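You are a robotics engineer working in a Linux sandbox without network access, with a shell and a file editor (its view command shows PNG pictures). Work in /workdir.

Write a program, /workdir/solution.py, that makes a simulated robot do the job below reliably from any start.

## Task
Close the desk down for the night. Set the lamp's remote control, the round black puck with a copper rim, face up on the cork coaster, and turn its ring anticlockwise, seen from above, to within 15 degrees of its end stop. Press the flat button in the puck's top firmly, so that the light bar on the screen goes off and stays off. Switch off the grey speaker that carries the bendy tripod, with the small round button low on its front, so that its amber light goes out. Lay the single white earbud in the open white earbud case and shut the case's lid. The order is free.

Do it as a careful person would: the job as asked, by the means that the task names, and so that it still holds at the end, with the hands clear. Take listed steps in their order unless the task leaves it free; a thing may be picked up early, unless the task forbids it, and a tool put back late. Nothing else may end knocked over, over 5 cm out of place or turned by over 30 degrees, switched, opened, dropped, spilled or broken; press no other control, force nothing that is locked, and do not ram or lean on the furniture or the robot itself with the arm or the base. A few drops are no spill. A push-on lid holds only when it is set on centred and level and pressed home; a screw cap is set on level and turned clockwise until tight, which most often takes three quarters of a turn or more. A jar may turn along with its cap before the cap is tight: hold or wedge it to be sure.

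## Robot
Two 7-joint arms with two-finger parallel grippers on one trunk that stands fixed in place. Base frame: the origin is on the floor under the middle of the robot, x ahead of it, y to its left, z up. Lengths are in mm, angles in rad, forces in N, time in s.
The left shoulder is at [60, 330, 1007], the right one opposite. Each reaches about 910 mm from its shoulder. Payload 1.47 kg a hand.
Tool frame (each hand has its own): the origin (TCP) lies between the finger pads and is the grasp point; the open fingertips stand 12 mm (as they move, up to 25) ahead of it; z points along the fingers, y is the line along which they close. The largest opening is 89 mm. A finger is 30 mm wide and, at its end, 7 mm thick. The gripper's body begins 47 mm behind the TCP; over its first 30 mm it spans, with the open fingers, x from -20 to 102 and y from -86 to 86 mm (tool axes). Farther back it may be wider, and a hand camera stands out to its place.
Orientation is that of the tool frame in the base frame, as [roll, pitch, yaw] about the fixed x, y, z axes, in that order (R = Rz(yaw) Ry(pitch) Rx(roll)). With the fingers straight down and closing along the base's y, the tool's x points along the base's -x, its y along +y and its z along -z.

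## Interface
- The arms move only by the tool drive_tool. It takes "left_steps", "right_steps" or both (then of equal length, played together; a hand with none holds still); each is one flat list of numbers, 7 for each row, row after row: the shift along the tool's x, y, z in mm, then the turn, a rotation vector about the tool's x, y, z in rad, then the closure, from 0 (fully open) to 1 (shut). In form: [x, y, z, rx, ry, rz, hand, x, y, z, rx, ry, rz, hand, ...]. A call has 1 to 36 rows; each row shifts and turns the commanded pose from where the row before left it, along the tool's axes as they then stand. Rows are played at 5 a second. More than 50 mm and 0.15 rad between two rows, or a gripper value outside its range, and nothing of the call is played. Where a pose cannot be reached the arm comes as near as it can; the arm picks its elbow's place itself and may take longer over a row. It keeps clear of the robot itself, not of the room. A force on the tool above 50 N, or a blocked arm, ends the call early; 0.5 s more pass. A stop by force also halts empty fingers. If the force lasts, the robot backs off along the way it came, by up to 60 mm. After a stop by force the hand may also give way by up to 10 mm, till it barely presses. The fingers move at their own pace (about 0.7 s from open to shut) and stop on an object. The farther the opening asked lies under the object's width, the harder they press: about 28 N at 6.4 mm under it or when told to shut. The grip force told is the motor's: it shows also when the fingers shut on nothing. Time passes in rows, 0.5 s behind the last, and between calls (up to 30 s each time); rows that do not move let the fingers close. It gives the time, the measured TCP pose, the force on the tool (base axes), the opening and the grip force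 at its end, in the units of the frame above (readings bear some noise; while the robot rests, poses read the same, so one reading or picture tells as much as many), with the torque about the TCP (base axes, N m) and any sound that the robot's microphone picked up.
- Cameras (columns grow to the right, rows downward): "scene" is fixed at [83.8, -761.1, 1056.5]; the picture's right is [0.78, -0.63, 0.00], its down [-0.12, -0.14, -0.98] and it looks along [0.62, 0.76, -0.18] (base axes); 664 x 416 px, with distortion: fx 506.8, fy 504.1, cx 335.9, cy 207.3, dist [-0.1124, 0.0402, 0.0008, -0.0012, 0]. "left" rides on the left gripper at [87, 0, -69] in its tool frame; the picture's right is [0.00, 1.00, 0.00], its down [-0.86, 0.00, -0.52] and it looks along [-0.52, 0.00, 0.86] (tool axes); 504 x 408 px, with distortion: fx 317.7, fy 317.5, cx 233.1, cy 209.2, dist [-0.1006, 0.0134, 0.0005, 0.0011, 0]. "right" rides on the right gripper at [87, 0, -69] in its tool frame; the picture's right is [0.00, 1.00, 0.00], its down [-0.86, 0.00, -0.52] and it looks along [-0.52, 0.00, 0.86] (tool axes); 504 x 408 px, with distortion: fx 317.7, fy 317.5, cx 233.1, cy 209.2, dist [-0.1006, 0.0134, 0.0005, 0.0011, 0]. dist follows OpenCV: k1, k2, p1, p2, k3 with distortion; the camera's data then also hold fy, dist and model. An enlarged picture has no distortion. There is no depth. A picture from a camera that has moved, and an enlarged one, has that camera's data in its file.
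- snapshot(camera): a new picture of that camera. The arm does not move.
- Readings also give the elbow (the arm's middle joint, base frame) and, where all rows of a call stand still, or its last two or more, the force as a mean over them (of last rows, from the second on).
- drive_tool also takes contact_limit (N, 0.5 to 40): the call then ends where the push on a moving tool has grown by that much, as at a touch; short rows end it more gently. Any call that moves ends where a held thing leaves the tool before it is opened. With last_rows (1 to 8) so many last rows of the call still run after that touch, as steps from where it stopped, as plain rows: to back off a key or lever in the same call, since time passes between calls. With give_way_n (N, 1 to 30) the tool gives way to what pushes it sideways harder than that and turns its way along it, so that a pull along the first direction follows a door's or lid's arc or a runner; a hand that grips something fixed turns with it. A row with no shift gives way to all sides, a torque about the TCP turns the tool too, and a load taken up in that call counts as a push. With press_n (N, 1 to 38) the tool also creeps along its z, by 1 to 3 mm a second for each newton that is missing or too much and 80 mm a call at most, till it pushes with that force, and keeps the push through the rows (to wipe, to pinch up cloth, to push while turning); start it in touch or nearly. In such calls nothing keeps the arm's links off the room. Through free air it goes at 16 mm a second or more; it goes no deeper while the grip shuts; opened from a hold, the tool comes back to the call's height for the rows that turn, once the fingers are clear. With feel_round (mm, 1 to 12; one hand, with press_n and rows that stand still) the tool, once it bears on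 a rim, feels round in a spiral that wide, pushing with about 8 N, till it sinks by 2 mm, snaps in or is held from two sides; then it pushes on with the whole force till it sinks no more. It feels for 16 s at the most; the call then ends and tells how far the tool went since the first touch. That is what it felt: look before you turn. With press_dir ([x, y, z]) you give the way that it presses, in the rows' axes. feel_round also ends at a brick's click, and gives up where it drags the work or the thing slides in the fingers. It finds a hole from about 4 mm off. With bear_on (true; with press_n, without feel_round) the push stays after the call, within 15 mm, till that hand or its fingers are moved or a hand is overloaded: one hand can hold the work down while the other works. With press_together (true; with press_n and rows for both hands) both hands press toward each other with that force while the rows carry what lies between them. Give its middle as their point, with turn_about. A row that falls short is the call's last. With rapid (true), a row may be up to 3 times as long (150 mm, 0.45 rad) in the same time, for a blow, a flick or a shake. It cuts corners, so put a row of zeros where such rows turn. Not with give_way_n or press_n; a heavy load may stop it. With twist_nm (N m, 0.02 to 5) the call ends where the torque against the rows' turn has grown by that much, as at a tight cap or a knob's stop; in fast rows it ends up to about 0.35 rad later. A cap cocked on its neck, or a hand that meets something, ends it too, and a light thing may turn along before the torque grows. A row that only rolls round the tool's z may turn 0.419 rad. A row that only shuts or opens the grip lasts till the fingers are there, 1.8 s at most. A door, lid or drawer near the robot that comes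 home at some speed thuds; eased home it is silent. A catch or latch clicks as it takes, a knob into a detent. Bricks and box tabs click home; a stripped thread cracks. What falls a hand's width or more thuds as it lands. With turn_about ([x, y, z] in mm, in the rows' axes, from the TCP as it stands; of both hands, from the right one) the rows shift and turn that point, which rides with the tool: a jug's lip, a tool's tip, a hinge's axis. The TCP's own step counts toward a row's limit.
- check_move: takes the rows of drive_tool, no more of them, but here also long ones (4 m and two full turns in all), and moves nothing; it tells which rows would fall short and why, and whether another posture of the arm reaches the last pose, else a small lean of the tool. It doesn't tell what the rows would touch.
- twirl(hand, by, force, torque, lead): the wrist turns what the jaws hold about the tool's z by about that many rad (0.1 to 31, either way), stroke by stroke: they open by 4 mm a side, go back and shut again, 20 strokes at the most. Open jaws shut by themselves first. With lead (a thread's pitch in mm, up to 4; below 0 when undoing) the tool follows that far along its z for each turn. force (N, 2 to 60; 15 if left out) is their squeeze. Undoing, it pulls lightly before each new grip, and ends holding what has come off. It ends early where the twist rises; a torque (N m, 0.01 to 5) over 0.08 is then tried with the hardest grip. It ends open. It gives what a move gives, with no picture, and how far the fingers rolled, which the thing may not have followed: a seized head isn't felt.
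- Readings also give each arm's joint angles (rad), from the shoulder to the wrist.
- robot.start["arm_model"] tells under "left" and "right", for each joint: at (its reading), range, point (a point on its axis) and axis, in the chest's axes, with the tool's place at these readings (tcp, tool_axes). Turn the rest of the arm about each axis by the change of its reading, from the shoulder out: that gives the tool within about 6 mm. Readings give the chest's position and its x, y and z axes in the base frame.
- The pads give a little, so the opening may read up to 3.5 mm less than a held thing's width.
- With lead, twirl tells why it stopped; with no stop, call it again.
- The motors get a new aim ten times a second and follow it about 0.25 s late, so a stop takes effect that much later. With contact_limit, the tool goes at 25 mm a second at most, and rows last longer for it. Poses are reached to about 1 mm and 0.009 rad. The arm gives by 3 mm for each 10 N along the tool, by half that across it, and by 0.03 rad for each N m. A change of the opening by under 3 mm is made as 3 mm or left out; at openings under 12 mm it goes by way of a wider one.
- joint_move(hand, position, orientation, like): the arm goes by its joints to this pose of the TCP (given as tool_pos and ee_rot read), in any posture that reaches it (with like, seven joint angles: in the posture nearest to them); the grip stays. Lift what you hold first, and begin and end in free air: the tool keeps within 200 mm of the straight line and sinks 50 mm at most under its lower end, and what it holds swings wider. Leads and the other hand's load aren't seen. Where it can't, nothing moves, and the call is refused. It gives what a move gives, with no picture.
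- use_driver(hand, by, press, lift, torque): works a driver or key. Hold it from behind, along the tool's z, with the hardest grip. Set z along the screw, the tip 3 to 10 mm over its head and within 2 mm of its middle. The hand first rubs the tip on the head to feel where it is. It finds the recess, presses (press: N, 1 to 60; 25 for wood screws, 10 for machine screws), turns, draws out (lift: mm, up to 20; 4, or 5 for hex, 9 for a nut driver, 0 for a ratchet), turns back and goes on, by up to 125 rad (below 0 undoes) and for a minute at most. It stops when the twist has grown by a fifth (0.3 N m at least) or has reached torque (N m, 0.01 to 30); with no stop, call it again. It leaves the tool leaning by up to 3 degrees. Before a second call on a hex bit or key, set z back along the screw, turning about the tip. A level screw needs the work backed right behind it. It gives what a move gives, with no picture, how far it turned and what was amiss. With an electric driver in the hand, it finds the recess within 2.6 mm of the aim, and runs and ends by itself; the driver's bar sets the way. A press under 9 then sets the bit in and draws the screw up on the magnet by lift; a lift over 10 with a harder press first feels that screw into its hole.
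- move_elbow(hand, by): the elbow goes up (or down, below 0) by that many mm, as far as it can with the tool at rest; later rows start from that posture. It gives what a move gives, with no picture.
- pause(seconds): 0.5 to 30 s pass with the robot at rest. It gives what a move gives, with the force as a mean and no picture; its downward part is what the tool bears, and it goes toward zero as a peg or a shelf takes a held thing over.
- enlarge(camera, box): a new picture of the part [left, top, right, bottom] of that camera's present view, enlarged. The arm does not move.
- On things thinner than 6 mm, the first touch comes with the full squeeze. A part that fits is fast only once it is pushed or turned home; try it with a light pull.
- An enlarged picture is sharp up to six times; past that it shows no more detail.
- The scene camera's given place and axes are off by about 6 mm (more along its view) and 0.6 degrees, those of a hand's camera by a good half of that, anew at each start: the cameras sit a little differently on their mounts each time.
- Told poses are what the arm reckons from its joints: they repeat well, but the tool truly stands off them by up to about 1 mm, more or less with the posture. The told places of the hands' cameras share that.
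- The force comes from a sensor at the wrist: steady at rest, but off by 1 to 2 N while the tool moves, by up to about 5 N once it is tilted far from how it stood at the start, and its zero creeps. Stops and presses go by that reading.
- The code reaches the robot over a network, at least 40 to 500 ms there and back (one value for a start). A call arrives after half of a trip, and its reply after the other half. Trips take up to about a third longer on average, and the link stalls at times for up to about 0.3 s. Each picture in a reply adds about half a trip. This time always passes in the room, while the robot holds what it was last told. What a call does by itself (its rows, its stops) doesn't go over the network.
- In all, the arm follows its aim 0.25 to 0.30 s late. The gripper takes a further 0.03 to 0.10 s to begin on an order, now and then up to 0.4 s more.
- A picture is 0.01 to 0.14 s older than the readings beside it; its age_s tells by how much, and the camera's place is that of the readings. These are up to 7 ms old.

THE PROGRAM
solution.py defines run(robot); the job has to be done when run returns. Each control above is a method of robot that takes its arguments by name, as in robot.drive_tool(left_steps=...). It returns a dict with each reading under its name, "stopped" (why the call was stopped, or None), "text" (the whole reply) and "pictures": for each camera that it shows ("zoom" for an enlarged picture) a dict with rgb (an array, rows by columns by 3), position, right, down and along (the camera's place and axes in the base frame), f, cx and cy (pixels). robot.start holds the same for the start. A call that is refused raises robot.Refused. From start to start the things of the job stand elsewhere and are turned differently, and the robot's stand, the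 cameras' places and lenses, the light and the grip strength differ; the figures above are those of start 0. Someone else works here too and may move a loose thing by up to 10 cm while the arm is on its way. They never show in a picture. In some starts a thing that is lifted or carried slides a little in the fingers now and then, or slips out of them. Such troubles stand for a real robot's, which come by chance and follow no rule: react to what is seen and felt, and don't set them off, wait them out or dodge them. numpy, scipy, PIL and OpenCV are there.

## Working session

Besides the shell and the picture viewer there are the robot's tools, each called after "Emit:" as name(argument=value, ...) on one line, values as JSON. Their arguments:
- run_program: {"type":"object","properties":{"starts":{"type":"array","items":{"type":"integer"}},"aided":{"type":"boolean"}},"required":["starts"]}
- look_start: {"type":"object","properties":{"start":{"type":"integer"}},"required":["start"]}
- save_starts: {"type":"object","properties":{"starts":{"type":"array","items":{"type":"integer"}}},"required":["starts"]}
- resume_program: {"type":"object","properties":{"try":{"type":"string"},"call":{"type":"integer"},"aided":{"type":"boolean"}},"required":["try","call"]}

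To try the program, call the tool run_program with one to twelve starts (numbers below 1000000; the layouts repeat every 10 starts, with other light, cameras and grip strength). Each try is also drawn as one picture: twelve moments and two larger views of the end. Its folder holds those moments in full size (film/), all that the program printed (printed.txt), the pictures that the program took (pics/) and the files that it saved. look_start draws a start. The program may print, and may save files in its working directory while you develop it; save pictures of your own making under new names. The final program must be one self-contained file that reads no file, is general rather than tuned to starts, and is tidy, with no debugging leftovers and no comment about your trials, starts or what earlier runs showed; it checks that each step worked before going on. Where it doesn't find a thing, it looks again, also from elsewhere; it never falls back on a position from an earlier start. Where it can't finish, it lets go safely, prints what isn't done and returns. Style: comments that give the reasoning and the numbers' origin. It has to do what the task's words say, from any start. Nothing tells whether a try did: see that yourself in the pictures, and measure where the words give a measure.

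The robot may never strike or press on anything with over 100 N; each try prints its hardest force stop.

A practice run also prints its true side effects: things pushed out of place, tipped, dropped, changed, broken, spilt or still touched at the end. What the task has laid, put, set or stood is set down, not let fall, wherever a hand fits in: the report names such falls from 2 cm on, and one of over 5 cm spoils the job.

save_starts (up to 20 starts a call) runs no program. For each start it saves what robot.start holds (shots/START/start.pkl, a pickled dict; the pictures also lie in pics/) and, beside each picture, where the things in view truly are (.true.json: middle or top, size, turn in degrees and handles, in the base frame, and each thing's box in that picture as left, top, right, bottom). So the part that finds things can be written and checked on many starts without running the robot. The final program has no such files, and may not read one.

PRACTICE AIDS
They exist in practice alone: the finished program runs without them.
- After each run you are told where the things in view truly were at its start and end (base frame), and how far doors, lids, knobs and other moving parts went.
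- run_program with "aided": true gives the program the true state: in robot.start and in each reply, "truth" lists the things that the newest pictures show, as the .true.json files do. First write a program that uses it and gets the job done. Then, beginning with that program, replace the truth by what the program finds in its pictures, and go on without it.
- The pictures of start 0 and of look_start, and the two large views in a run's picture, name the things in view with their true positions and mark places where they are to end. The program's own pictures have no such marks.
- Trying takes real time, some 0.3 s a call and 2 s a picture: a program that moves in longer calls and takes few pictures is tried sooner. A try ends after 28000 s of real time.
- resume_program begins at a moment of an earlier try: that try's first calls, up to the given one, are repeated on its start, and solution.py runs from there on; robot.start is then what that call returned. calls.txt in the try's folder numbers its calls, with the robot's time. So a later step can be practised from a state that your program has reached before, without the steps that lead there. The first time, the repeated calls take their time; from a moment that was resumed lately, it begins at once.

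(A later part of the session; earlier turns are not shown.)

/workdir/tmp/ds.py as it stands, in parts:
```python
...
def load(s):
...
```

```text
truly, at the end (base frame, mm): lamp controller middle [621.0, 19.0, 777.0], turned 155.0 degrees; coaster middle [621.0, 19.0, 766.0], turned -90.0 degrees; brightness ring middle [621.0, 19.0, 793.0], turned to 0.0 degrees (shut 0.0, open 180.0); lamp button middle [621.0, 19.0, 800.0], slid to -0.0 (shut 0.0, open 2.0); earbud case middle [575.0, -339.0, 767.0], turned -101.0 degrees; earbud case lid middle [575.0, -339.0, 780.0], turned to -0.0 degrees (shut 0.0, open 105.0); paper towel middle [590.0, 177.0, 768.0], its own corners [[520.0, 132.0, 760.0], [540.0, 118.0, 784.0], [638.0, 108.0, 768.0], [619.0, 105.0, 763.0]], 53% lying open; ctrl key middle [691.0, 283.0, 774.0], slid to -0.0 (shut 0.0, open 1.0); fn key middle [696.0, 258.0, 774.0], slid to -0.0 (shut 0.0, open 1.0); shift key middle [712.0, 280.0, 775.0], slid to -0.0 (shut 0.0, open 1.0); alt key middle [700.0, 235.0, 774.0], slid to -0.0 (shut 0.0, open 1.0); z key middle [718.0, 250.0, 775.0], slid to -0.0 (shut 0.0, open 1.0); caps key middle [731.0, 288.0, 776.0], slid to -0.0 (shut 0.0, open 1.0); floss pick middle [639.0, 510.0, 764.0], turned 146.0 degrees; x key middle [721.0, 232.0, 775.0], slid to -0.0 (shut 0.0, open 1.0); a key middle [736.0, 263.0, 776.0], slid to -0.0 (shut 0.0, open 1.0)
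truly, parts that move: brightness ring turns from 0 (shut) to 180 (open) degrees: 150 at the start, -0 to 150.5 on the way, 0 at the end; lamp button slides from 0 (shut) to 2 (open) mm: -0 at the start, -0 to 2 on the way, -0 at the end; bench speaker power button slides from 0 (shut) to 2 (open) mm: -0 at the start, -0 to 1.3 on the way, -0 at the end; earbud case lid turns from 0 (shut) to 105 (open) degrees: 100 at the start, -0 to 100.1 on the way, -0 at the end; fn key slides from 0 (shut) to 1 (open) mm: -0 at the start, -0 to -0 on the way, -0 at the end; shift key slides from 0 (shut) to 1 (open) mm: -0 at the start, -0 to -0 on the way, -0 at the end; alt key slides from 0 (shut) to 1 (open) mm: -0 at the start, -0 to -0 on the way, -0 at the end; z key slides from 0 (shut) to 1 (open) mm: -0 at the start, -0 to -0 on the way, -0 at the end
 -336.1  760.4] 176 s=0.10] 3.86
inspect [earbud case [ 574.7 -340.   760.4] 169 s=0.98]
lid True 23.38
inspect [shut case [ 574.5 -340.   760.4] -11 s=0.97]
speaker [speaker [ 817.4 -368.5  920.1] -16 s=0.90] True
braced [-6.43  4.36  0.61]
pressed 5 True [-2.5, -1.9, -0.5]
speaker [speaker [ 819.8 -366.5  918.3] -15 s=0.89] False
inspect [puck [ 598.4 -113.2  763.4] 0 s=0.98]
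inspect [coaster [619.8  19.  763.4] 0 s=0.95]
still there [puck [ 598.2 -112.9  763.4] 0 s=0.94] 0.38
ring 72.9 [0.49 0.51 0.75]
carried 72.9 None
set down [619.5  19.4 807.5] 72.9 True
inspect [puck [618.5  17.6 769.4] 0 s=0.97]
inspect [coaster [619.2  19.1 763.4] 0 s=0.91]
inspect [puck [618.8  17.2 769.4] 0 s=0.97]
ring travel 150.57
still there [puck [618.5  18.6 769.4] 0 s=0.95] 1.34
ring 72.0 [ 0.82 -0.64  1.35]
inspect [puck [620.2  17.1 769.4] 0 s=0.98]
ring travel 0.46
inspect [puck [620.2  17.1 769.4] 0 s=0.98]
button True [ 0.41  0.2  -1.63] [-0.2, -0.1, 1.7]
streak 137.99





























































































































































































































































































































































































































































































































































































































































































































































































































































































































































































































































































































































































































































































































































































































































































































































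The desk is closed down.

start 36: the program ran to its end; ended at 205 s after 149 calls; force stops 0; side effects: none; picture: runs/015_start36/film.png
truly, at the start (base frame, mm): lamp controller middle [643.0, -187.0, 771.0], turned 13.0 degrees; coaster middle [670.0, -30.0, 766.0], turned -90.0 degrees; brightness ring middle [643.0, -187.0, 787.0], turned to 150.0 degrees (shut 0.0, open 180.0); lamp button middle [643.0, -187.0, 794.0], slid to -0.0 (shut 0.0, open 2.0); bench speaker power button middle [871.0, -418.0, 920.0], slid to -0.0 (shut 0.0, open 2.0); earbud middle [726.0, -228.0, 768.0], turned 162.0 degrees; earbud case middle [694.0, -369.0, 767.0], turned 114.0 degrees; earbud case lid middle [664.0, -383.0, 795.0], turned to 100.0 degrees (shut 0.0, open 105.0); charging cable middle [650.0, -443.0, 713.0]
truly, at the end (base frame, mm): lamp controller middle [671.0, -30.0, 777.0], turned 18.0 degrees; coaster middle [670.0, -31.0, 766.0], turned -90.0 degrees; brightness ring middle [671.0, -30.0, 793.0], turned to 0.0 degrees (shut 0.0, open 180.0); lamp button middle [671.0, -30.0, 800.0], slid to -0.0 (shut 0.0, open 2.0); bench speaker power button middle [870.0, -417.0, 920.0], slid to -0.0 (shut 0.0, open 2.0); earbud case middle [695.0, -369.0, 767.0], turned 115.0 degrees; earbud case lid middle [695.0, -369.0, 780.0], turned to -0.0 degrees (shut 0.0, open 105.0); floss pick middle [689.0, 460.0, 764.0], turned 146.0 degrees; paper towel middle [640.0, 127.0, 768.0], its own corners [[570.0, 82.0, 760.0], [590.0, 68.0, 784.0], [688.0, 58.0, 768.0], [669.0, 55.0, 763.0]], 53% lying open; ctrl key middle [741.0, 233.0, 774.0], slid to -0.0 (shut 0.0, open 1.0); fn key middle [746.0, 208.0, 774.0], slid to -0.0 (shut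 0.0, open 1.0); shift key middle [762.0, 230.0, 775.0], slid to -0.0 (shut 0.0, open 1.0); alt key middle [750.0, 185.0, 774.0], slid to -0.0 (shut 0.0, open 1.0); caps key middle [781.0, 238.0, 776.0], slid to -0.0 (shut 0.0, open 1.0); cable cover middle [798.0, 393.0, 778.0], turned -95.0 degrees; z key middle [768.0, 200.0, 775.0], slid to -0.0 (shut 0.0, open 1.0)
truly, parts that move: brightness ring turns from 0 (shut) to 180 (open) degrees: 150 at the start, -0 to 150.2 on the way, 0 at the end; lamp button slides from 0 (shut) to 2 (open) mm: -0 at the start, -0 to 2 on the way, -0 at the end; bench speaker power button slides from 0 (shut) to 2 (open) mm: -0 at the start, -0 to 1.5 on the way, -0 at the end; earbud case lid turns from 0 (shut) to 105 (open) degrees: 100 at the start, 0 to 100.1 on the way, -0 at the end; fn key slides from 0 (shut) to 1 (open) mm: -0 at the start, -0 to -0 on the way, -0 at the end; shift key slides from 0 (shut) to 1 (open) mm: -0 at the start, -0 to -0 on the way, -0 at the end; alt key slides from 0 (shut) to 1 (open) mm: -0 at the start, -0 to -0 on the way, -0 at the end; z key slides from 0 (shut) to 1 (open) mm: -0 at the start, -0 to -0 on the way, -0 at the end
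.63] True [16.12  7.46]
still there [earbud case [ 692.7 -368.   759.2] 25 s=0.84] 0.56
lid True 23.75
inspect [shut case [ 694.6 -368.1  759.2] -155 s=0.98]
speaker [speaker [ 868.1 -416.6  919.2] -16 s=0.90] True
braced [-4.78  3.22 -0.1 ]
pressed 4 True [-1.5, -1.6, 0.0]
speaker [speaker [ 868.7 -415.1  918.6] -15 s=0.90] False
inspect [puck [ 642.2 -186.6  762.2] 0 s=0.98]
inspect [coaster [669.4 -29.5 762.2] 0 s=0.95]
still there [puck [ 642.2 -186.6  762.2] 0 s=0.94] 0.05
ring 72.2 [ 0.43  0.61 -0.08]
carried 72.2 None
set down [669.7 -29.6 804.6] 72.2 True
inspect [puck [668.6 -30.2 768.2] 0 s=0.97]
inspect [coaster [669.  -29.7 762.2] 0 s=0.91]
inspect [puck [668.6 -30.2 768.2] 0 s=0.97]
ring travel 150.7
still there [puck [668.9 -30.  768.2] 0 s=0.96] 0.4
ring 72.9 [ 0.01 -0.66 -0.28]
inspect [puck [669.  -30.2 768.2] 0 s=0.98]
ring travel 0.44
inspect [puck [669.1 -30.3 768.2] 0 s=0.98]
button True [ 0.88  0.76 -1.27] [-0.3, -0.5, 1.7]
streak 116.11


















































































































































































































































































































































































































































































































































































































































































































































































































































































































































































































































































































































































































































































































































































































































































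










































































The desk is closed down.

start 37: the program ran to its end; ended at 215 s after 155 calls; force stops 0; side effects: none; picture: runs/015_start37/film.png
truly, at the start (base frame, mm): lamp controller middle [560.0, -120.0, 771.0], turned -90.0 degrees; coaster middle [570.0, 20.0, 766.0], turned -90.0 degrees; brightness ring middle [560.0, -120.0, 787.0], turned to 150.0 degrees (shut 0.0, open 180.0); lamp button middle [560.0, -120.0, 794.0], slid to -0.0 (shut 0.0, open 2.0); bench speaker power button middle [771.0, -368.0, 920.0], slid to -0.0 (shut 0.0, open 2.0); earbud middle [530.0, -199.0, 768.0], turned -37.0 degrees; earbud case middle [535.0, -265.0, 770.0], turned -50.0 degrees; earbud case lid middle [560.0, -243.0, 795.0], turned to 93.1 degrees (shut 0.0, open 105.0); charging cable middle [550.0, -394.0, 714.0]; side tripod leg middle [838.0, -397.0, 1198.0], turned to 0.0 degrees (shut 0.0, open 60.0); bench speaker middle [877.0, -338.0, 1035.0], turned -107.0 degrees; long tripod leg end middle [855.0, -215.0, 1149.0], turned to -0.0 degrees (shut 0.0, open 60.0); paper towel middle [540.0, 177.0, 768.0], its own corners [[470.0, 132.0, 760.0], [490.0, 118.0, 784.0], [588.0, 108.0, 768.0], [569.0, 105.0, 763.0]], 53% lying open; padded pouch middle [886.0, -334.0, 1183.0], turned -107.0 degrees; long tripod leg middle [867.0, -266.0, 1203.0], turned to 0.0 degrees (shut 0.0, open 60.0); gooseneck tripod middle [890.0, -338.0, 1236.0], turned -90.0 degrees
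truly, at the end (base frame, mm): lamp controller middle [573.0, 22.0, 777.0], turned -85.0 degrees; coaster middle [571.0, 20.0, 766.0], turned -89.0 degrees; brightness ring middle [573.0, 22.0, 793.0], turned to 0.0 degrees (shut 0.0, open 180.0); lamp button middle [573.0, 22.0, 800.0], slid to -0.0 (shut 0.0, open 2.0); bench speaker power button middle [770.0, -367.0, 920.0], slid to -0.0 (shut 0.0, open 2.0); earbud case middle [534.0, -265.0, 769.0], turned -51.0 degrees; earbud case lid middle [534.0, -264.0, 783.0], turned to -0.0 degrees (shut 0.0, open 105.0); ctrl key middle [641.0, 283.0, 774.0], slid to -0.0 (shut 0.0, open 1.0); fn key middle [646.0, 258.0, 774.0], slid to -0.0 (shut 0.0, open 1.0); shift key middle [662.0, 280.0, 775.0], slid to -0.0 (shut 0.0, open 1.0); paper towel middle [540.0, 177.0, 768.0], its own corners [[470.0, 132.0, 760.0], [490.0, 118.0, 784.0], [588.0, 108.0, 768.0], [569.0, 105.0, 763.0]], 53% lying open; alt key middle [650.0, 235.0, 774.0], slid to -0.0 (shut 0.0, open 1.0); caps key middle [681.0, 288.0, 776.0], slid to -0.0 (shut 0.0, open 1.0); z key middle [668.0, 250.0, 775.0], slid to -0.0 (shut 0.0, open 1.0); a key middle [686.0, 263.0, 776.0], slid to -0.0 (shut 0.0, open 1.0); x key middle [671.0, 232.0, 775.0], slid to -0.0 (shut 0.0, open 1.0)
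truly, parts that move: brightness ring turns from 0 (shut) to 180 (open) degrees: 150 at the start, -0 to 150.5 on the way, 0 at the end; lamp button slides from 0 (shut) to 2 (open) mm: -0 at the start, -0 to 2 on the way, -0 at the end; bench speaker power button slides from 0 (shut) to 2 (open) mm: -0 at the start, -0 to 1.6 on the way, -0 at the end; earbud case lid turns from 0 (shut) to 105 (open) degrees: 93.1 at the start, 0 to 93.2 on the way, -0 at the end; side tripod leg turns from 0 (shut) to 60 (open) degrees: 0 at the start, 0 to 0 on the way, 0 at the end; long tripod leg end turns from 0 (shut) to 60 (open) degrees: -0 at the start, -0 to -0 on the way, -0 at the end; long tripod leg turns from 0 (shut) to 60 (open) degrees: 0 at the start, 0 to 0 on the way, 0 at the end; ctrl key slides from 0 (shut) to 1 (open) mm: -0 at the start, -0 to -0 on the way, -0 at the end
66.9  759.1] -139 s=0.39] 2.19
inspect [earbud case [ 534.  -265.3  759.1] -140 s=0.93]
lid True 27.02
inspect [shut case [ 534.2 -264.5  759.1] 39 s=0.94]
speaker [speaker [ 767.2 -367.9  920.2] -16 s=0.89] True
braced [-4.12  3.33  0.6 ]
pressed 4 True [-1.6, -3.3, -1.4]
speaker [speaker [ 768.8 -366.2  918.4] -15 s=0.90] False
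inspect [puck [ 559.8 -120.7  762.1] 0 s=0.98]
inspect [coaster [570.   19.6 762.1] 0 s=0.95]
still there [puck [ 559.3 -120.6  762.1] 0 s=0.96] 0.42
ring 72.8 [ 0.04 -0.01 -0.01]
carried 72.8 None
set down [570.6  19.9 804.7] 72.8 True
inspect [puck [570.3  19.2 768.1] 0 s=0.97]
inspect [coaster [569.5  19.3 762.1] 0 s=0.90]
inspect [puck [570.3  19.3 768.1] 0 s=0.97]
ring travel 151.18
still there [puck [570.1  20.  768.1] 0 s=0.95] 0.8
ring 72.8 [ 0.37  0.01 -0.11]
inspect [puck [571.6  20.2 768.1] 0 s=0.98]
ring travel 0.26
inspect [puck [571.6  20.2 768.1] 0 s=0.98]
button True [ 0.64  0.99 -0.79] [-0.2, -1.1, 0.6]
streak 148.93





























































































































































































































































































































































































































































































































































































































































































































































































































































































































































































































































































































































































































































































































































































































































































































































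The desk is closed down.

start 38: the program ran to its end; ended at 223 s after 151 calls; force stops 0; side effects: none; picture: runs/015_start38/film.png
truly, at the start (base frame, mm): lamp controller middle [540.0, -170.0, 771.0], turned 3.0 degrees; coaster middle [547.0, -14.0, 766.0], turned 90.0 degrees; brightness ring middle [540.0, -170.0, 787.0], turned to 150.0 degrees (shut 0.0, open 180.0); lamp button middle [540.0, -170.0, 794.0], slid to -0.0 (shut 0.0, open 2.0); bench speaker power button middle [771.0, -368.0, 920.0], slid to -0.0 (shut 0.0, open 2.0); earbud middle [644.0, -177.0, 768.0], turned -88.0 degrees; earbud case middle [593.0, -304.0, 767.0], turned -147.0 degrees; earbud case lid middle [611.0, -331.0, 795.0], turned to 100.1 degrees (shut 0.0, open 105.0); charging cable middle [550.0, -392.0, 713.0]; side tripod leg end middle [811.0, -441.0, 1155.0], turned to -0.0 degrees (shut 0.0, open 60.0); paper towel middle [540.0, 177.0, 768.0], its own corners [[470.0, 132.0, 760.0], [490.0, 118.0, 784.0], [588.0, 108.0, 768.0], [569.0, 105.0, 763.0]], 53% lying open
truly, at the end (base frame, mm): lamp controller middle [550.0, -11.0, 777.0], turned 8.0 degrees; coaster middle [548.0, -13.0, 766.0], turned 90.0 degrees; brightness ring middle [550.0, -11.0, 793.0], turned to 0.0 degrees (shut 0.0, open 180.0); lamp button middle [550.0, -11.0, 800.0], slid to -0.0 (shut 0.0, open 2.0); bench speaker power button middle [770.0, -367.0, 920.0], slid to -0.0 (shut 0.0, open 2.0); earbud case middle [596.0, -308.0, 767.0], turned -147.0 degrees; earbud case lid middle [596.0, -308.0, 780.0], turned to -0.0 degrees (shut 0.0, open 105.0); ctrl key middle [641.0, 283.0, 774.0], slid to -0.0 (shut 0.0, open 1.0); fn key middle [646.0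, 258.0, 774.0], slid to -0.0 (shut 0.0, open 1.0); shift key middle [662.0, 280.0, 775.0], slid to -0.0 (shut 0.0, open 1.0); paper towel middle [540.0, 177.0, 768.0], its own corners [[470.0, 132.0, 760.0], [490.0, 118.0, 784.0], [588.0, 108.0, 768.0], [569.0, 105.0, 763.0]], 53% lying open; alt key middle [650.0, 235.0, 774.0], slid to -0.0 (shut 0.0, open 1.0); caps key middle [681.0, 288.0, 776.0], slid to -0.0 (shut 0.0, open 1.0); z key middle [668.0, 250.0, 775.0], slid to -0.0 (shut 0.0, open 1.0); a key middle [686.0, 263.0, 776.0], slid to -0.0 (shut 0.0, open 1.0); x key middle [671.0, 232.0, 775.0], slid to -0.0 (shut 0.0, open 1.0)
truly, parts that move: brightness ring turns from 0 (shut) to 180 (open) degrees: 150 at the start, -0 to 150 on the way, 0 at the end; lamp button slides from 0 (shut) to 2 (open) mm: -0 at the start, -0 to 2 on the way, -0 at the end; bench speaker power button slides from 0 (shut) to 2 (open) mm: -0 at the start, -0 to 1.7 on the way, -0 at the end; earbud case lid turns from 0 (shut) to 105 (open) degrees: 100.1 at the start, 0 to 100.1 on the way, -0 at the end; side tripod leg end turns from 0 (shut) to 60 (open) degrees: -0 at the start, -0 to -0 on the way, -0 at the end; ctrl key slides from 0 (shut) to 1 (open) mm: -0 at the start, -0 to -0 on the way, -0 at the end; fn key slides from 0 (shut) to 1 (open) mm: -0 at the start, -0 to -0 on the way, -0 at the end; shift key slides from 0 (shut) to 1 (open) mm: -0 at the start, -0 to -0 on the way, -0 at the end
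0.58] True [16.6   7.85]
still there [earbud case [ 592.8 -303.1  759.5] 123 s=0.82] 0.46
lid True 23.59
inspect [shut case [ 596.5 -308.4  759.5] 123 s=0.97]
speaker [speaker [ 766.8 -367.7  920.5] -16 s=0.92] True
braced [-5.08  4.3  -0.23]
pressed 5 True [-2.9, -2.9, 0.6]
speaker [speaker [ 768.5 -365.7  919. ] -15 s=0.91] False
inspect [puck [ 540.2 -170.   762.5] 0 s=0.98]
inspect [coaster [547.1 -13.9 762.5] 0 s=0.93]
still there [puck [ 540.6 -169.5  762.5] 0 s=0.93] 0.66
ring 72.8 [-0.3   0.19 -0.54]
carried 72.8 None
set down [547.4 -13.9 804.4] 72.8 True
inspect [puck [547.6 -13.4 768.5] 0 s=0.98]
inspect [coaster [547.  -14.1 762.5] 0 s=0.89]
inspect [puck [547.6 -13.4 768.5] 0 s=0.98]
ring travel 150.2
still there [puck [547.8 -13.1 768.5] 0 s=0.94] 0.31
ring 72.3 [ 0.2  -0.24 -0.14]
inspect [puck [549.5 -11.9 768.5] 0 s=0.98]
ring travel 0.22
inspect [puck [549.2 -11.8 768.5] 0 s=0.98]
button True [ 0.31  0.08 -1.63] [0.2, -0.7, 2.3]
streak 151.0


















































































































































































































































































































































































































































































































































































































































































































































































































































































































































































































































































































































































































































































































































































































































































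










































































The desk is closed down.

start 39: the program ran to its end; ended at 224 s after 148 calls; force stops 0; side effects: none; picture: runs/015_start39/film.png
truly, at the start (base frame, mm): lamp controller middle [549.0, -165.0, 771.0], turned 27.0 degrees; coaster middle [570.0, 20.0, 766.0], turned -90.0 degrees; brightness ring middle [549.0, -165.0, 787.0], turned to 150.0 degrees (shut 0.0, open 180.0); lamp button middle [549.0, -165.0, 794.0], slid to -0.0 (shut 0.0, open 2.0); bench speaker power button middle [771.0, -368.0, 920.0], slid to -0.0 (shut 0.0, open 2.0); earbud middle [535.0, -57.0, 768.0], turned -116.0 degrees; earbud case middle [601.0, -301.0, 767.0], turned -166.0 degrees; earbud case lid middle [609.0, -333.0, 795.0], turned to 100.0 degrees (shut 0.0, open 105.0); charging cable middle [550.0, -393.0, 713.0]; side tripod leg end middle [811.0, -441.0, 1155.0], turned to -0.0 degrees (shut 0.0, open 60.0); side tripod leg middle [838.0, -397.0, 1198.0], turned to 0.0 degrees (shut 0.0, open 60.0); long tripod leg end middle [855.0, -215.0, 1149.0], turned to -0.0 degrees (shut 0.0, open 60.0)
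truly, at the end (base frame, mm): lamp controller middle [572.0, 21.0, 777.0], turned 31.0 degrees; coaster middle [570.0, 20.0, 766.0], turned -89.0 degrees; brightness ring middle [572.0, 21.0, 793.0], turned to 0.0 degrees (shut 0.0, open 180.0); lamp button middle [572.0, 21.0, 800.0], slid to -0.0 (shut 0.0, open 2.0); bench speaker power button middle [770.0, -367.0, 920.0], slid to -0.0 (shut 0.0, open 2.0); earbud case middle [602.0, -301.0, 767.0], turned -166.0 degrees; earbud case lid middle [602.0, -301.0, 780.0], turned to -0.0 degrees (shut 0.0, open 105.0); ctrl key middle [641.0, 283.0, 774.0], slid to -0.0 (shut 0.0, open 1.0); fn key middle [646.0, 258.0, 774.0], slid to -0.0 (shut 0.0, open 1.0); shift key middle [662.0, 280.0, 775.0], slid to -0.0 (shut 0.0, open 1.0); paper towel middle [540.0, 177.0, 768.0], its own corners [[470.0, 132.0, 760.0], [490.0, 118.0, 784.0], [588.0, 108.0, 768.0], [569.0, 105.0, 763.0]], 53% lying open; alt key middle [650.0, 235.0, 774.0], slid to -0.0 (shut 0.0, open 1.0); caps key middle [681.0, 288.0, 776.0], slid to -0.0 (shut 0.0, open 1.0); z key middle [668.0, 250.0, 775.0], slid to -0.0 (shut 0.0, open 1.0); a key middle [686.0, 263.0, 776.0], slid to -0.0 (shut 0.0, open 1.0); x key middle [671.0, 232.0, 775.0], slid to -0.0 (shut 0.0, open 1.0)
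truly, parts that move: brightness ring turns from 0 (shut) to 180 (open) degrees: 150 at the start, -0 to 150.1 on the way, 0 at the end; lamp button slides from 0 (shut) to 2 (open) mm: -0 at the start, -0 to 2 on the way, -0 at the end; bench speaker power button slides from 0 (shut) to 2 (open) mm: -0 at the start, -0 to 0.9 on the way, -0 at the end; earbud case lid turns from 0 (shut) to 105 (open) degrees: 100 at the start, 0 to 100.1 on the way, -0 at the end; side tripod leg end turns from 0 (shut) to 60 (open) degrees: -0 at the start, -0 to -0 on the way, -0 at the end; side tripod leg turns from 0 (shut) to 60 (open) degrees: 0 at the start, 0 to 0 on the way, 0 at the end; long tripod leg end turns from 0 (shut) to 60 (open) degrees: -0 at the start, -0 to -0 on the way, -0 at the end; ctrl key slides from 0 (shut) to 1 (open) mm: -0 at the start, -0 to -0 on the way, -0 at the end
.54] True [14.56  7.31]
still there [earbud case [ 600.2 -300.8  759.9] 102 s=0.69] 1.7
lid True 24.16
inspect [shut case [ 602.  -301.6  759.9] 104 s=0.97]
speaker [speaker [ 768.1 -368.2  921.1] -16 s=0.88] True
braced [-5.44  3.01  0.23]
pressed 4 True [-3.5, 0.4, 1.2]
speaker [speaker [ 769.7 -366.6  919.5] -15 s=0.89] False
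inspect [puck [ 549.5 -165.3  762.9] 0 s=0.97]
inspect [coaster [570.8  19.8 762.9] 0 s=0.94]
still there [puck [ 549.1 -165.3  762.9] 0 s=0.91] 0.33
ring 72.4 [ 0.33  0.24 -0.47]
carried 72.4 None
set down [570.8  19.9 805.3] 72.4 True
inspect [puck [570.8  19.3 768.9] 0 s=0.97]
inspect [coaster [570.6  19.6 762.9] 0 s=0.89]
inspect [puck [570.8  19.3 768.9] 0 s=0.97]
ring travel 150.22
still there [puck [570.5  20.1 768.9] 0 s=0.93] 0.82
ring 72.1 [-0.21 -0.24  0.03]
inspect [puck [571.8  19.7 768.9] 0 s=0.98]
ring travel 0.42
inspect [puck [571.8  19.8 768.9] 0 s=0.98]
button True [ 0.69  0.65 -1.06] [-0.9, -0.2, 1.9]
streak 151.92





























































































































































































































































































































































































































































































































































































































































































































































































































































































































































































































































































































































































































































































































































































































































































































































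The desk is closed down.
```

```bash
cd /workdir; sed -i "/print('\\\\n' \* 1500)/d" tmp/src/40_job.py; for s in 31 32 33 34 35 36 37 38 39; do echo "== $s"; grep -v '^$' runs/015_start$s/printed.txt | sed -n '3,/^lid/p' | grep -v '^inspect.*s=0.9\|^pinch touch\|^carried' | cut -c1-120; done
cat > tmp/verify.py <<'E'
import sys,glob,json,os,numpy as np
from PIL import Image, ImageDraw
# one column per try: earbud in tray, speaker after the press, ring after the turn, bar before / after
cols=[]
for d in sys.argv[1:]:
    Z=[]
    for f in sorted(glob.glob(d+'/pics/*_zoom.png')):
        j=json.load(open(f[:-4]+'.json')); Z.append((f,j))
    spk=[i for i,(f,j) in enumerate(Z) if j['along'][2]>-0.9]
    L=sorted(glob.glob(d+'/pics/*_left.png'))
    def im(f,box=None,size=(180,146)):
        i=Image.open(f).convert('RGB'); return (i.crop(box) if box else i).resize(size,Image.LANCZOS)
    def bar(f): return Image.open(f).convert('RGB').crop((370,40,504,340)).rotate(90,expand=True).resize((180,80),Image.LANCZOS)
    a=spk[0]
    cols.append((d.split('start')[-1],[im(Z[a-2][0],(100,70,404,316)),im(Z[a-1][0],(60,50,444,360)),im(Z[spk[-1]][0],(40,80,440,404)),im(Z[-1][0],(60,50,444,360)),bar(L[-2]),bar(L[-1])]))
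M=Image.new('RGB',(180*len(cols),146*4+160))
for k,(n,c) in enumerate(cols):
    y=0
    for i in c: M.paste(i,(180*k,y)); y+=i.height
    ImageDraw.Draw(M).text((180*k+3,3),n,fill=(0,255,0))
M.save('/workdir/tmp/m.png')
E
python tmp/verify.py runs/015_start3?
```

```text
== 31
in tray [earbud [ 676.3 -352.5  762.1] -113 s=0.28] False [33.83 20.44]
still there [earbud [ 646.9 -176.4  762.1] 180 s=0.92] 0.58
pinch 14.0 [-0.54 -0.09  2.45]
route [ 649.2  -176.4   808.78] [ 681.73 -350.97  808.78] [ 691.3  -374.07  808.78] -179.6 139.55 2.3
still there [earbud case [ 689.2 -372.5  759.1] 140 s=0.64] 1.79
set down [ 691.4 -373.4  790.8] 14.0 True
in tray [earbud [ 690.1 -372.3  762.1] 140 s=0.55] True [15.54  7.81]
still there [earbud case [ 689.4 -373.3  759.1] 138 s=0.95] 1.29
lid True 23.88
== 32
in tray [earbud [ 730.4 -366.2  763. ] 46 s=0.37] False [18.55 30.56]
still there [earbud [ 636.9 -193.1  763. ] -96 s=0.99] 0.41
pinch 14.4 [-1.05  0.49  1.3 ]
route [ 635.8  -190.6   809.63] [ 702.18 -327.18  809.63] [ 711.75 -350.27  809.63] -96.65 242.43 2.3
still there [earbud case [ 711.2 -352.4  760. ] 65 s=0.75] 1.4
set down [ 712.1 -349.7  789.5] 14.0 True
in tray [earbud [ 709.7 -352.2  763. ] -118 s=0.61] True [15.99  7.63]
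still there [earbud case [ 709.9 -348.9  760. ] 62 s=0.79] 1.75
lid True 22.93
== 33
in tray [earbud [ 583.6 -313.8  762.3] -52 s=0.26] False [26.66 27.26]
still there [earbud [ 656.7 -204.9  762.3] 22 s=0.99] 0.7
pinch 14.0 [ 0.18 -0.32  2.19]
route [ 655.4  -206.1   808.94] [ 585.71 -312.88  808.94] [ 568.03 -330.56  808.94] 202.2 189.16 -2.3
still there [earbud case [ 566.9 -330.3  759.3] 12 s=0.70] 1.97
set down [ 569.  -330.3  789.7] 14.0 True
in tray [earbud [ 571.5 -331.1  762.3] 10 s=0.65] True [16.74  7.47]
still there [earbud case [ 568.6 -330.7  759.3] 10 s=0.97] 0.89
lid True 23.92
== 34
in tray [earbud [ 683.3 -381.9  762. ] 13 s=0.35] False [33.75 29.98]
still there [earbud [ 729.9 -262.3  762. ] -30 s=0.99] 1.1
pinch 13.9 [0.87 0.23 2.28]
route [ 729.5  -261.7   808.66] [ 703.86 -384.5   808.66] [ 694.29 -407.6   808.66] 150.78 156.7 -2.3
still there [earbud case [ 692.5 -409.3  759. ] 159 s=0.34] 2.83
set down [ 695.  -407.2  793.3] 13.9 True
in tray [earbud [ 696.6 -408.2  762. ] -24 s=0.62] True [15.62  7.38]
still there [earbud case [ 694.3 -408.   759. ] 155 s=0.95] 1.14
lid True 24.2
== 35
in tray [earbud [ 568.6 -329.8  763.4] -117 s=0.21] True [14.67 20.41]
still there [earbud [ 601.1 -209.4  763.4] 86 s=0.99] 0.64
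pinch 14.1 [ 0.27 -0.17  1.66]
route [ 600.8  -211.4   810.08] [ 574.43 -312.64  810.08] [ 574.43 -337.64  810.08] 266.51 168.84 -2.3
still there [earbud case [ 575.  -334.5  760.4] 168 s=0.28] 3.28
set down [ 573.9 -338.2  790.1] 14.1 True
in tray [earbud [ 575.8 -340.6  763.4] -11 s=0.62] True [15.42  7.68]
still there [earbud case [ 574.9 -336.1  760.4] 176 s=0.10] 3.86
lid True 23.38
== 36
in tray [earbud [ 705.3 -352.3  762.2] 105 s=0.23] False [23.95 24.19]
still there [earbud [ 724.9 -228.8  762.2] 71 s=0.97] 0.95
pinch 14.0 [-0.19 -0.09  2.12]
route [ 724.1  -230.1   808.82] [ 702.11 -345.73  808.82] [ 692.54 -368.83  808.82] 251.46 204.75 -2.3
still there [earbud case [ 691.3 -369.1  759.2] 27 s=0.70] 2.08
set down [ 692.7 -368.5  789.5] 14.0 True
in tray [earbud [ 694.8 -367.8  762.2] 25 s=0.63] True [16.12  7.46]
still there [earbud case [ 692.7 -368.   759.2] 25 s=0.84] 0.56
lid True 23.75
== 37
in tray [earbud [ 521.8 -279.6  762.1] 150 s=0.24] False [26.66 16.84]
still there [earbud [ 529.8 -200.1  762.1] -129 s=0.99] 0.33
pinch 14.0 [0.12 0.18 2.59]
route [ 533.8  -194.6   808.74] [ 479.62 -213.43  808.74] [ 532.65 -266.46  808.74] -97.85 39.83 5.46
still there [earbud case [ 534.4 -263.5  759.1] -140 s=0.59] 1.38
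set down [ 532.8 -265.9  792.9] 14.0 True
in tray [earbud [ 533.3 -266.2  762.1] 40 s=0.64] True [15.19  7.71]
still there [earbud case [ 532.4 -266.9  759.1] -139 s=0.39] 2.19
lid True 27.02
== 38
in tray [earbud [ 583.4 -287.8  762.5] -168 s=0.24] False [26.32 14.04]
still there [earbud [ 643.6 -177.5  762.5] -179 s=0.90] 0.15
pinch 14.0 [ 0.87 -0.38  1.86]
route [ 646.9  -177.9   809.18] [ 603.29 -281.15  809.18] [ 593.72 -304.25  809.18] -179.43 123.48 2.3
still there [earbud case [ 593.7 -296.4  759.5] 115 s=0.25] 7.22
set down [ 593.9 -304.8  789.7] 14.0 True
in tray [earbud [ 591.5 -301.7  762.5] 123 s=0.58] True [16.6   7.85]
still there [earbud case [ 592.8 -303.1  759.5] 123 s=0.82] 0.46
lid True 23.59
== 39
in tray [earbud [ 617.6 -314.3  762.9] -151 s=0.27] False [22.7  26.38]
still there [earbud [535.5 -56.9 762.9] 155 s=0.99] 0.96
pinch 14.0 [-0.48 -0.06  2.43]
route [537.6  -58.8  852.86] [ 601.7  -302.35  852.86] [ 601.7  -302.35  809.51] 154.53 104.12 2.3
still there [earbud case [ 600.7 -299.6  759.9] 104 s=0.46] 2.11
set down [ 602.  -303.3  790.7] 14.0 True
in tray [earbud [ 601.5 -301.5  762.9] 104 s=0.54] True [14.56  7.31]
still there [earbud case [ 600.2 -300.8  759.9] 102 s=0.69] 1.7
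lid True 24.16
```

View /workdir/tmp/m.png

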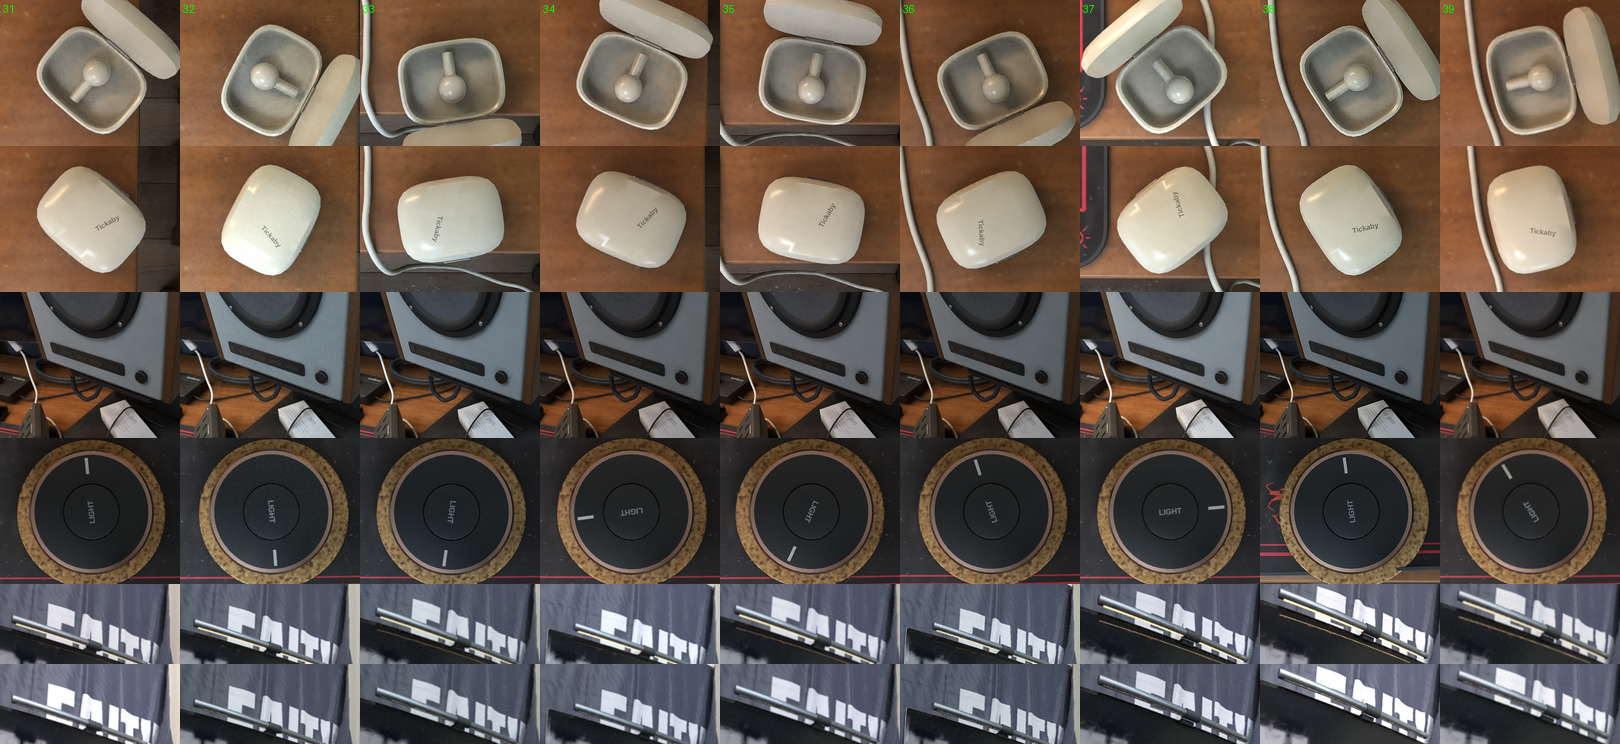

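```bash
cd /workdir; wc -l tmp/src/*.py; cat tmp/build.sh; cat tmp/src/00_head.py tmp/src/10_camera.py
```

```text
   10 tmp/src/00_head.py
  156 tmp/src/10_camera.py
  203 tmp/src/20_vision.py
   61 tmp/src/25_readings.py
  154 tmp/src/30_hand.py
   16 tmp/src/35_const.py
  559 tmp/src/40_job.py
 1159 total
cd /workdir; cat tmp/src/*.py > ${1:-tmp/sol.py}
import itertools
from collections import namedtuple

import cv2
import numpy as np
from scipy.optimize import least_squares, minimize
from scipy.spatial.transform import Rotation

DEG = np.pi / 180
UP = np.array([0.0, 0.0, 1.0])

# ---------------------------------------------------------------- geometry

FINGER_PROFILE = np.array([[0, 15, 7], [30, 15, 11], [46, 19, 18], [61, 19, 33], [72, 19, 40]])


def unit(angle):
    """Level unit vector at this bearing."""
    return np.array([np.cos(angle), np.sin(angle), 0.0])


def about_z(angle):
    return Rotation.from_rotvec(UP * angle).as_matrix()


def wrap(angle):
    return (angle + np.pi) % (2 * np.pi) - np.pi


def at_height(point, z):
    return np.array([point[0], point[1], z], float)


def gap(a, b):
    """Level distance between two points."""
    return float(np.hypot(a[0] - b[0], a[1] - b[1]))


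def circle(radius, z=0.0, count=36):
    t = np.linspace(0, 2 * np.pi, count, endpoint=False)
    return np.c_[radius * np.cos(t), radius * np.sin(t), np.full(count, z)]


def hand_axes(heading, tilt=0.0, toward=0.0):
    """Tool axes with the fingers down and the camera looking along `heading`; the
    fingers are then swung up by `tilt` toward the bearing `toward`."""
    swing = Rotation.from_rotvec(unit(toward - np.pi / 2) * tilt).as_matrix()
    return swing @ about_z(heading) @ np.diag([-1.0, 1.0, -1.0])


def tip_reach(width):
    """How far the fingertips stand ahead of the TCP. They swing on 54.7 mm links,
    from the stated 12 mm when open to nearly 25 mm."""
    return np.sqrt(54.7 ** 2 - (width / 2 - 9.4) ** 2) - 30.0


def finger_solids(width):
    """The fingers in the tool frame, each as two convex pieces. A row of the profile is the
    distance behind the tip, the half breadth and the thickness."""
    return [np.array([[x * breadth, side * (width / 2 + y * thickness), tip_reach(width) - back]
                      for back, breadth, thickness in piece for x in (-1, 1) for y in (0, 1)])
            for side in (-1, 1) for piece in (FINGER_PROFILE[:3], FINGER_PROFILE[2:])]


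# ---------------------------------------------------------------- pictures

class View:
    """A picture with its camera. `mount` corrects the told camera pose (shift in mm and
    rotation vector, in the camera's axes); `hidden` are solids that block the sight."""

    def __init__(self, picture, mount=np.zeros(6), hidden=()):
        self.rgb = np.asarray(picture['rgb'])[..., :3]
        self.told = (np.array(picture['position'], float),
                     np.array([picture[k] for k in ('right', 'down', 'along')], float).T)
        self.focal = np.array([picture['f'], picture.get('fy', picture['f'])], float)
        self.centre = np.array([picture['cx'], picture['cy']], float)
        self.dist = np.array(picture.get('dist', [0] * 5), float)
        self.hidden = hidden
        self.remount(mount)

    def remount(self, mount):
        position, axes = self.told
        self.position = position + axes @ mount[:3]
        self.axes = axes @ Rotation.from_rotvec(mount[3:]).as_matrix()
        self.free = np.ones(self.rgb.shape[:2], np.float32)
        for solid in self.hidden:
            cv2.fillConvexPoly(self.free, cv2.convexHull(np.int32(self.project(solid))), 0)

    def project(self, points):
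        local = (np.asarray(points, float) - self.position) @ self.axes
        depth = np.maximum(local[..., 2], 1.0)
        x, y = (np.clip(local[..., k] / depth, -3, 3) for k in (0, 1))
        k1, k2, p1, p2, k3 = self.dist
        r2 = x * x + y * y
        radial = 1 + r2 * (k1 + r2 * (k2 + r2 * k3))
        bent = np.stack([x * radial + 2 * p1 * x * y + p2 * (r2 + 2 * x * x),
                         y * radial + 2 * p2 * x * y + p1 * (r2 + 2 * y * y)], -1)
        return bent * self.focal + self.centre

    def sights(self, pixels):
        """Unit lines of sight of these pixels, in the camera's axes."""
        bent = (np.reshape(pixels, (-1, 1, 2)) - self.centre) / self.focal
        flat = cv2.undistortPoints(bent, np.eye(3), self.dist)[:, 0]
        rays = np.c_[flat, np.ones(len(flat))]
        return rays / np.linalg.norm(rays, axis=1, keepdims=True)

    def scale(self, point):
        """Pixels per mm at this point."""
        return self.focal[0] / max((point - self.position) @ self.axes[:, 2], 1.0)

    def visible(self, pixels):
        return sample(self.free, pixels) > 0.99


def sample(image, pixels):
    """Values of a float image at an array of pixels; zero outside the picture."""
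    pixels = np.asarray(pixels, np.float32)
    grid = pixels.reshape(-1, pixels.shape[-2], 2)
    values = cv2.remap(image, grid, None, cv2.INTER_LINEAR)
    return values.reshape(pixels.shape[:-1] + image.shape[2:])


def closest_approach(first, first_rays, second, second_rays):
    """For pairs of rays from two points: the angle by which they miss each other, and
    the point where they pass."""
    base = second - first
    normal = np.cross(first_rays, second_rays)
    size = np.maximum(np.linalg.norm(normal, axis=1), 1e-6)
    reach = np.sum(np.cross(base, second_rays) * normal, axis=1) / size ** 2
    miss = np.sum(base * normal, axis=1) / size / np.maximum(reach, 50.0)
    return miss, first + first_rays * reach[:, None]


def calibrate(views):
    """Find how the hand camera truly sits: the mount correction that makes the lines of
    sight to the same features meet. Also gives those features' places."""
    sift = cv2.SIFT_create(1500, contrastThreshold=0.02)
    features = []
    for view in views:
        grey = cv2.cvtColor(view.rgb, cv2.COLOR_RGB2GRAY)
        keys, codes = sift.detectAndCompute(grey, np.uint8(view.free))
        # OpenCV's SIFT reports places a quarter of a pixel too far right and down.
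        features.append((view.sights(np.array([k.pt for k in keys]) - 0.25), codes))
    pairs = []
    for i, j in itertools.combinations(range(len(views)), 2):
        matches = cv2.BFMatcher().knnMatch(features[i][1], features[j][1], k=2)
        good = [(a.queryIdx, a.trainIdx) for a, b in matches if a.distance < 0.75 * b.distance]
        if good:
            mine, theirs = np.transpose(good)
            pairs.append((i, features[i][0][mine], j, features[j][0][theirs]))

    def meet(mount):
        turn = Rotation.from_rotvec(mount[3:]).as_matrix()
        poses = [(p + axes @ mount[:3], (axes @ turn).T) for p, axes in (v.told for v in views)]
        found = [closest_approach(poses[i][0], a @ poses[i][1], poses[j][0], b @ poses[j][1])
                 for i, a, j, b in pairs]
        return [np.concatenate(part) for part in zip(*found)]

    # The stated mounting error (3 to 4 mm, 0.35 degrees in all) serves as the prior.
    spread = np.array([2.0] * 3 + [0.2 * DEG] * 3)
    mount = np.zeros(6)
    for gate in (0.03, 0.008, 0.004):
        kept = np.abs(meet(mount)[0]) < gate
        mount = least_squares(lambda m: np.r_[meet(m)[0][kept] / (gate / 2), m / spread],
                              mount, x_scale=spread, loss='soft_l1').x
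    return mount, meet(mount)[1][kept]
```

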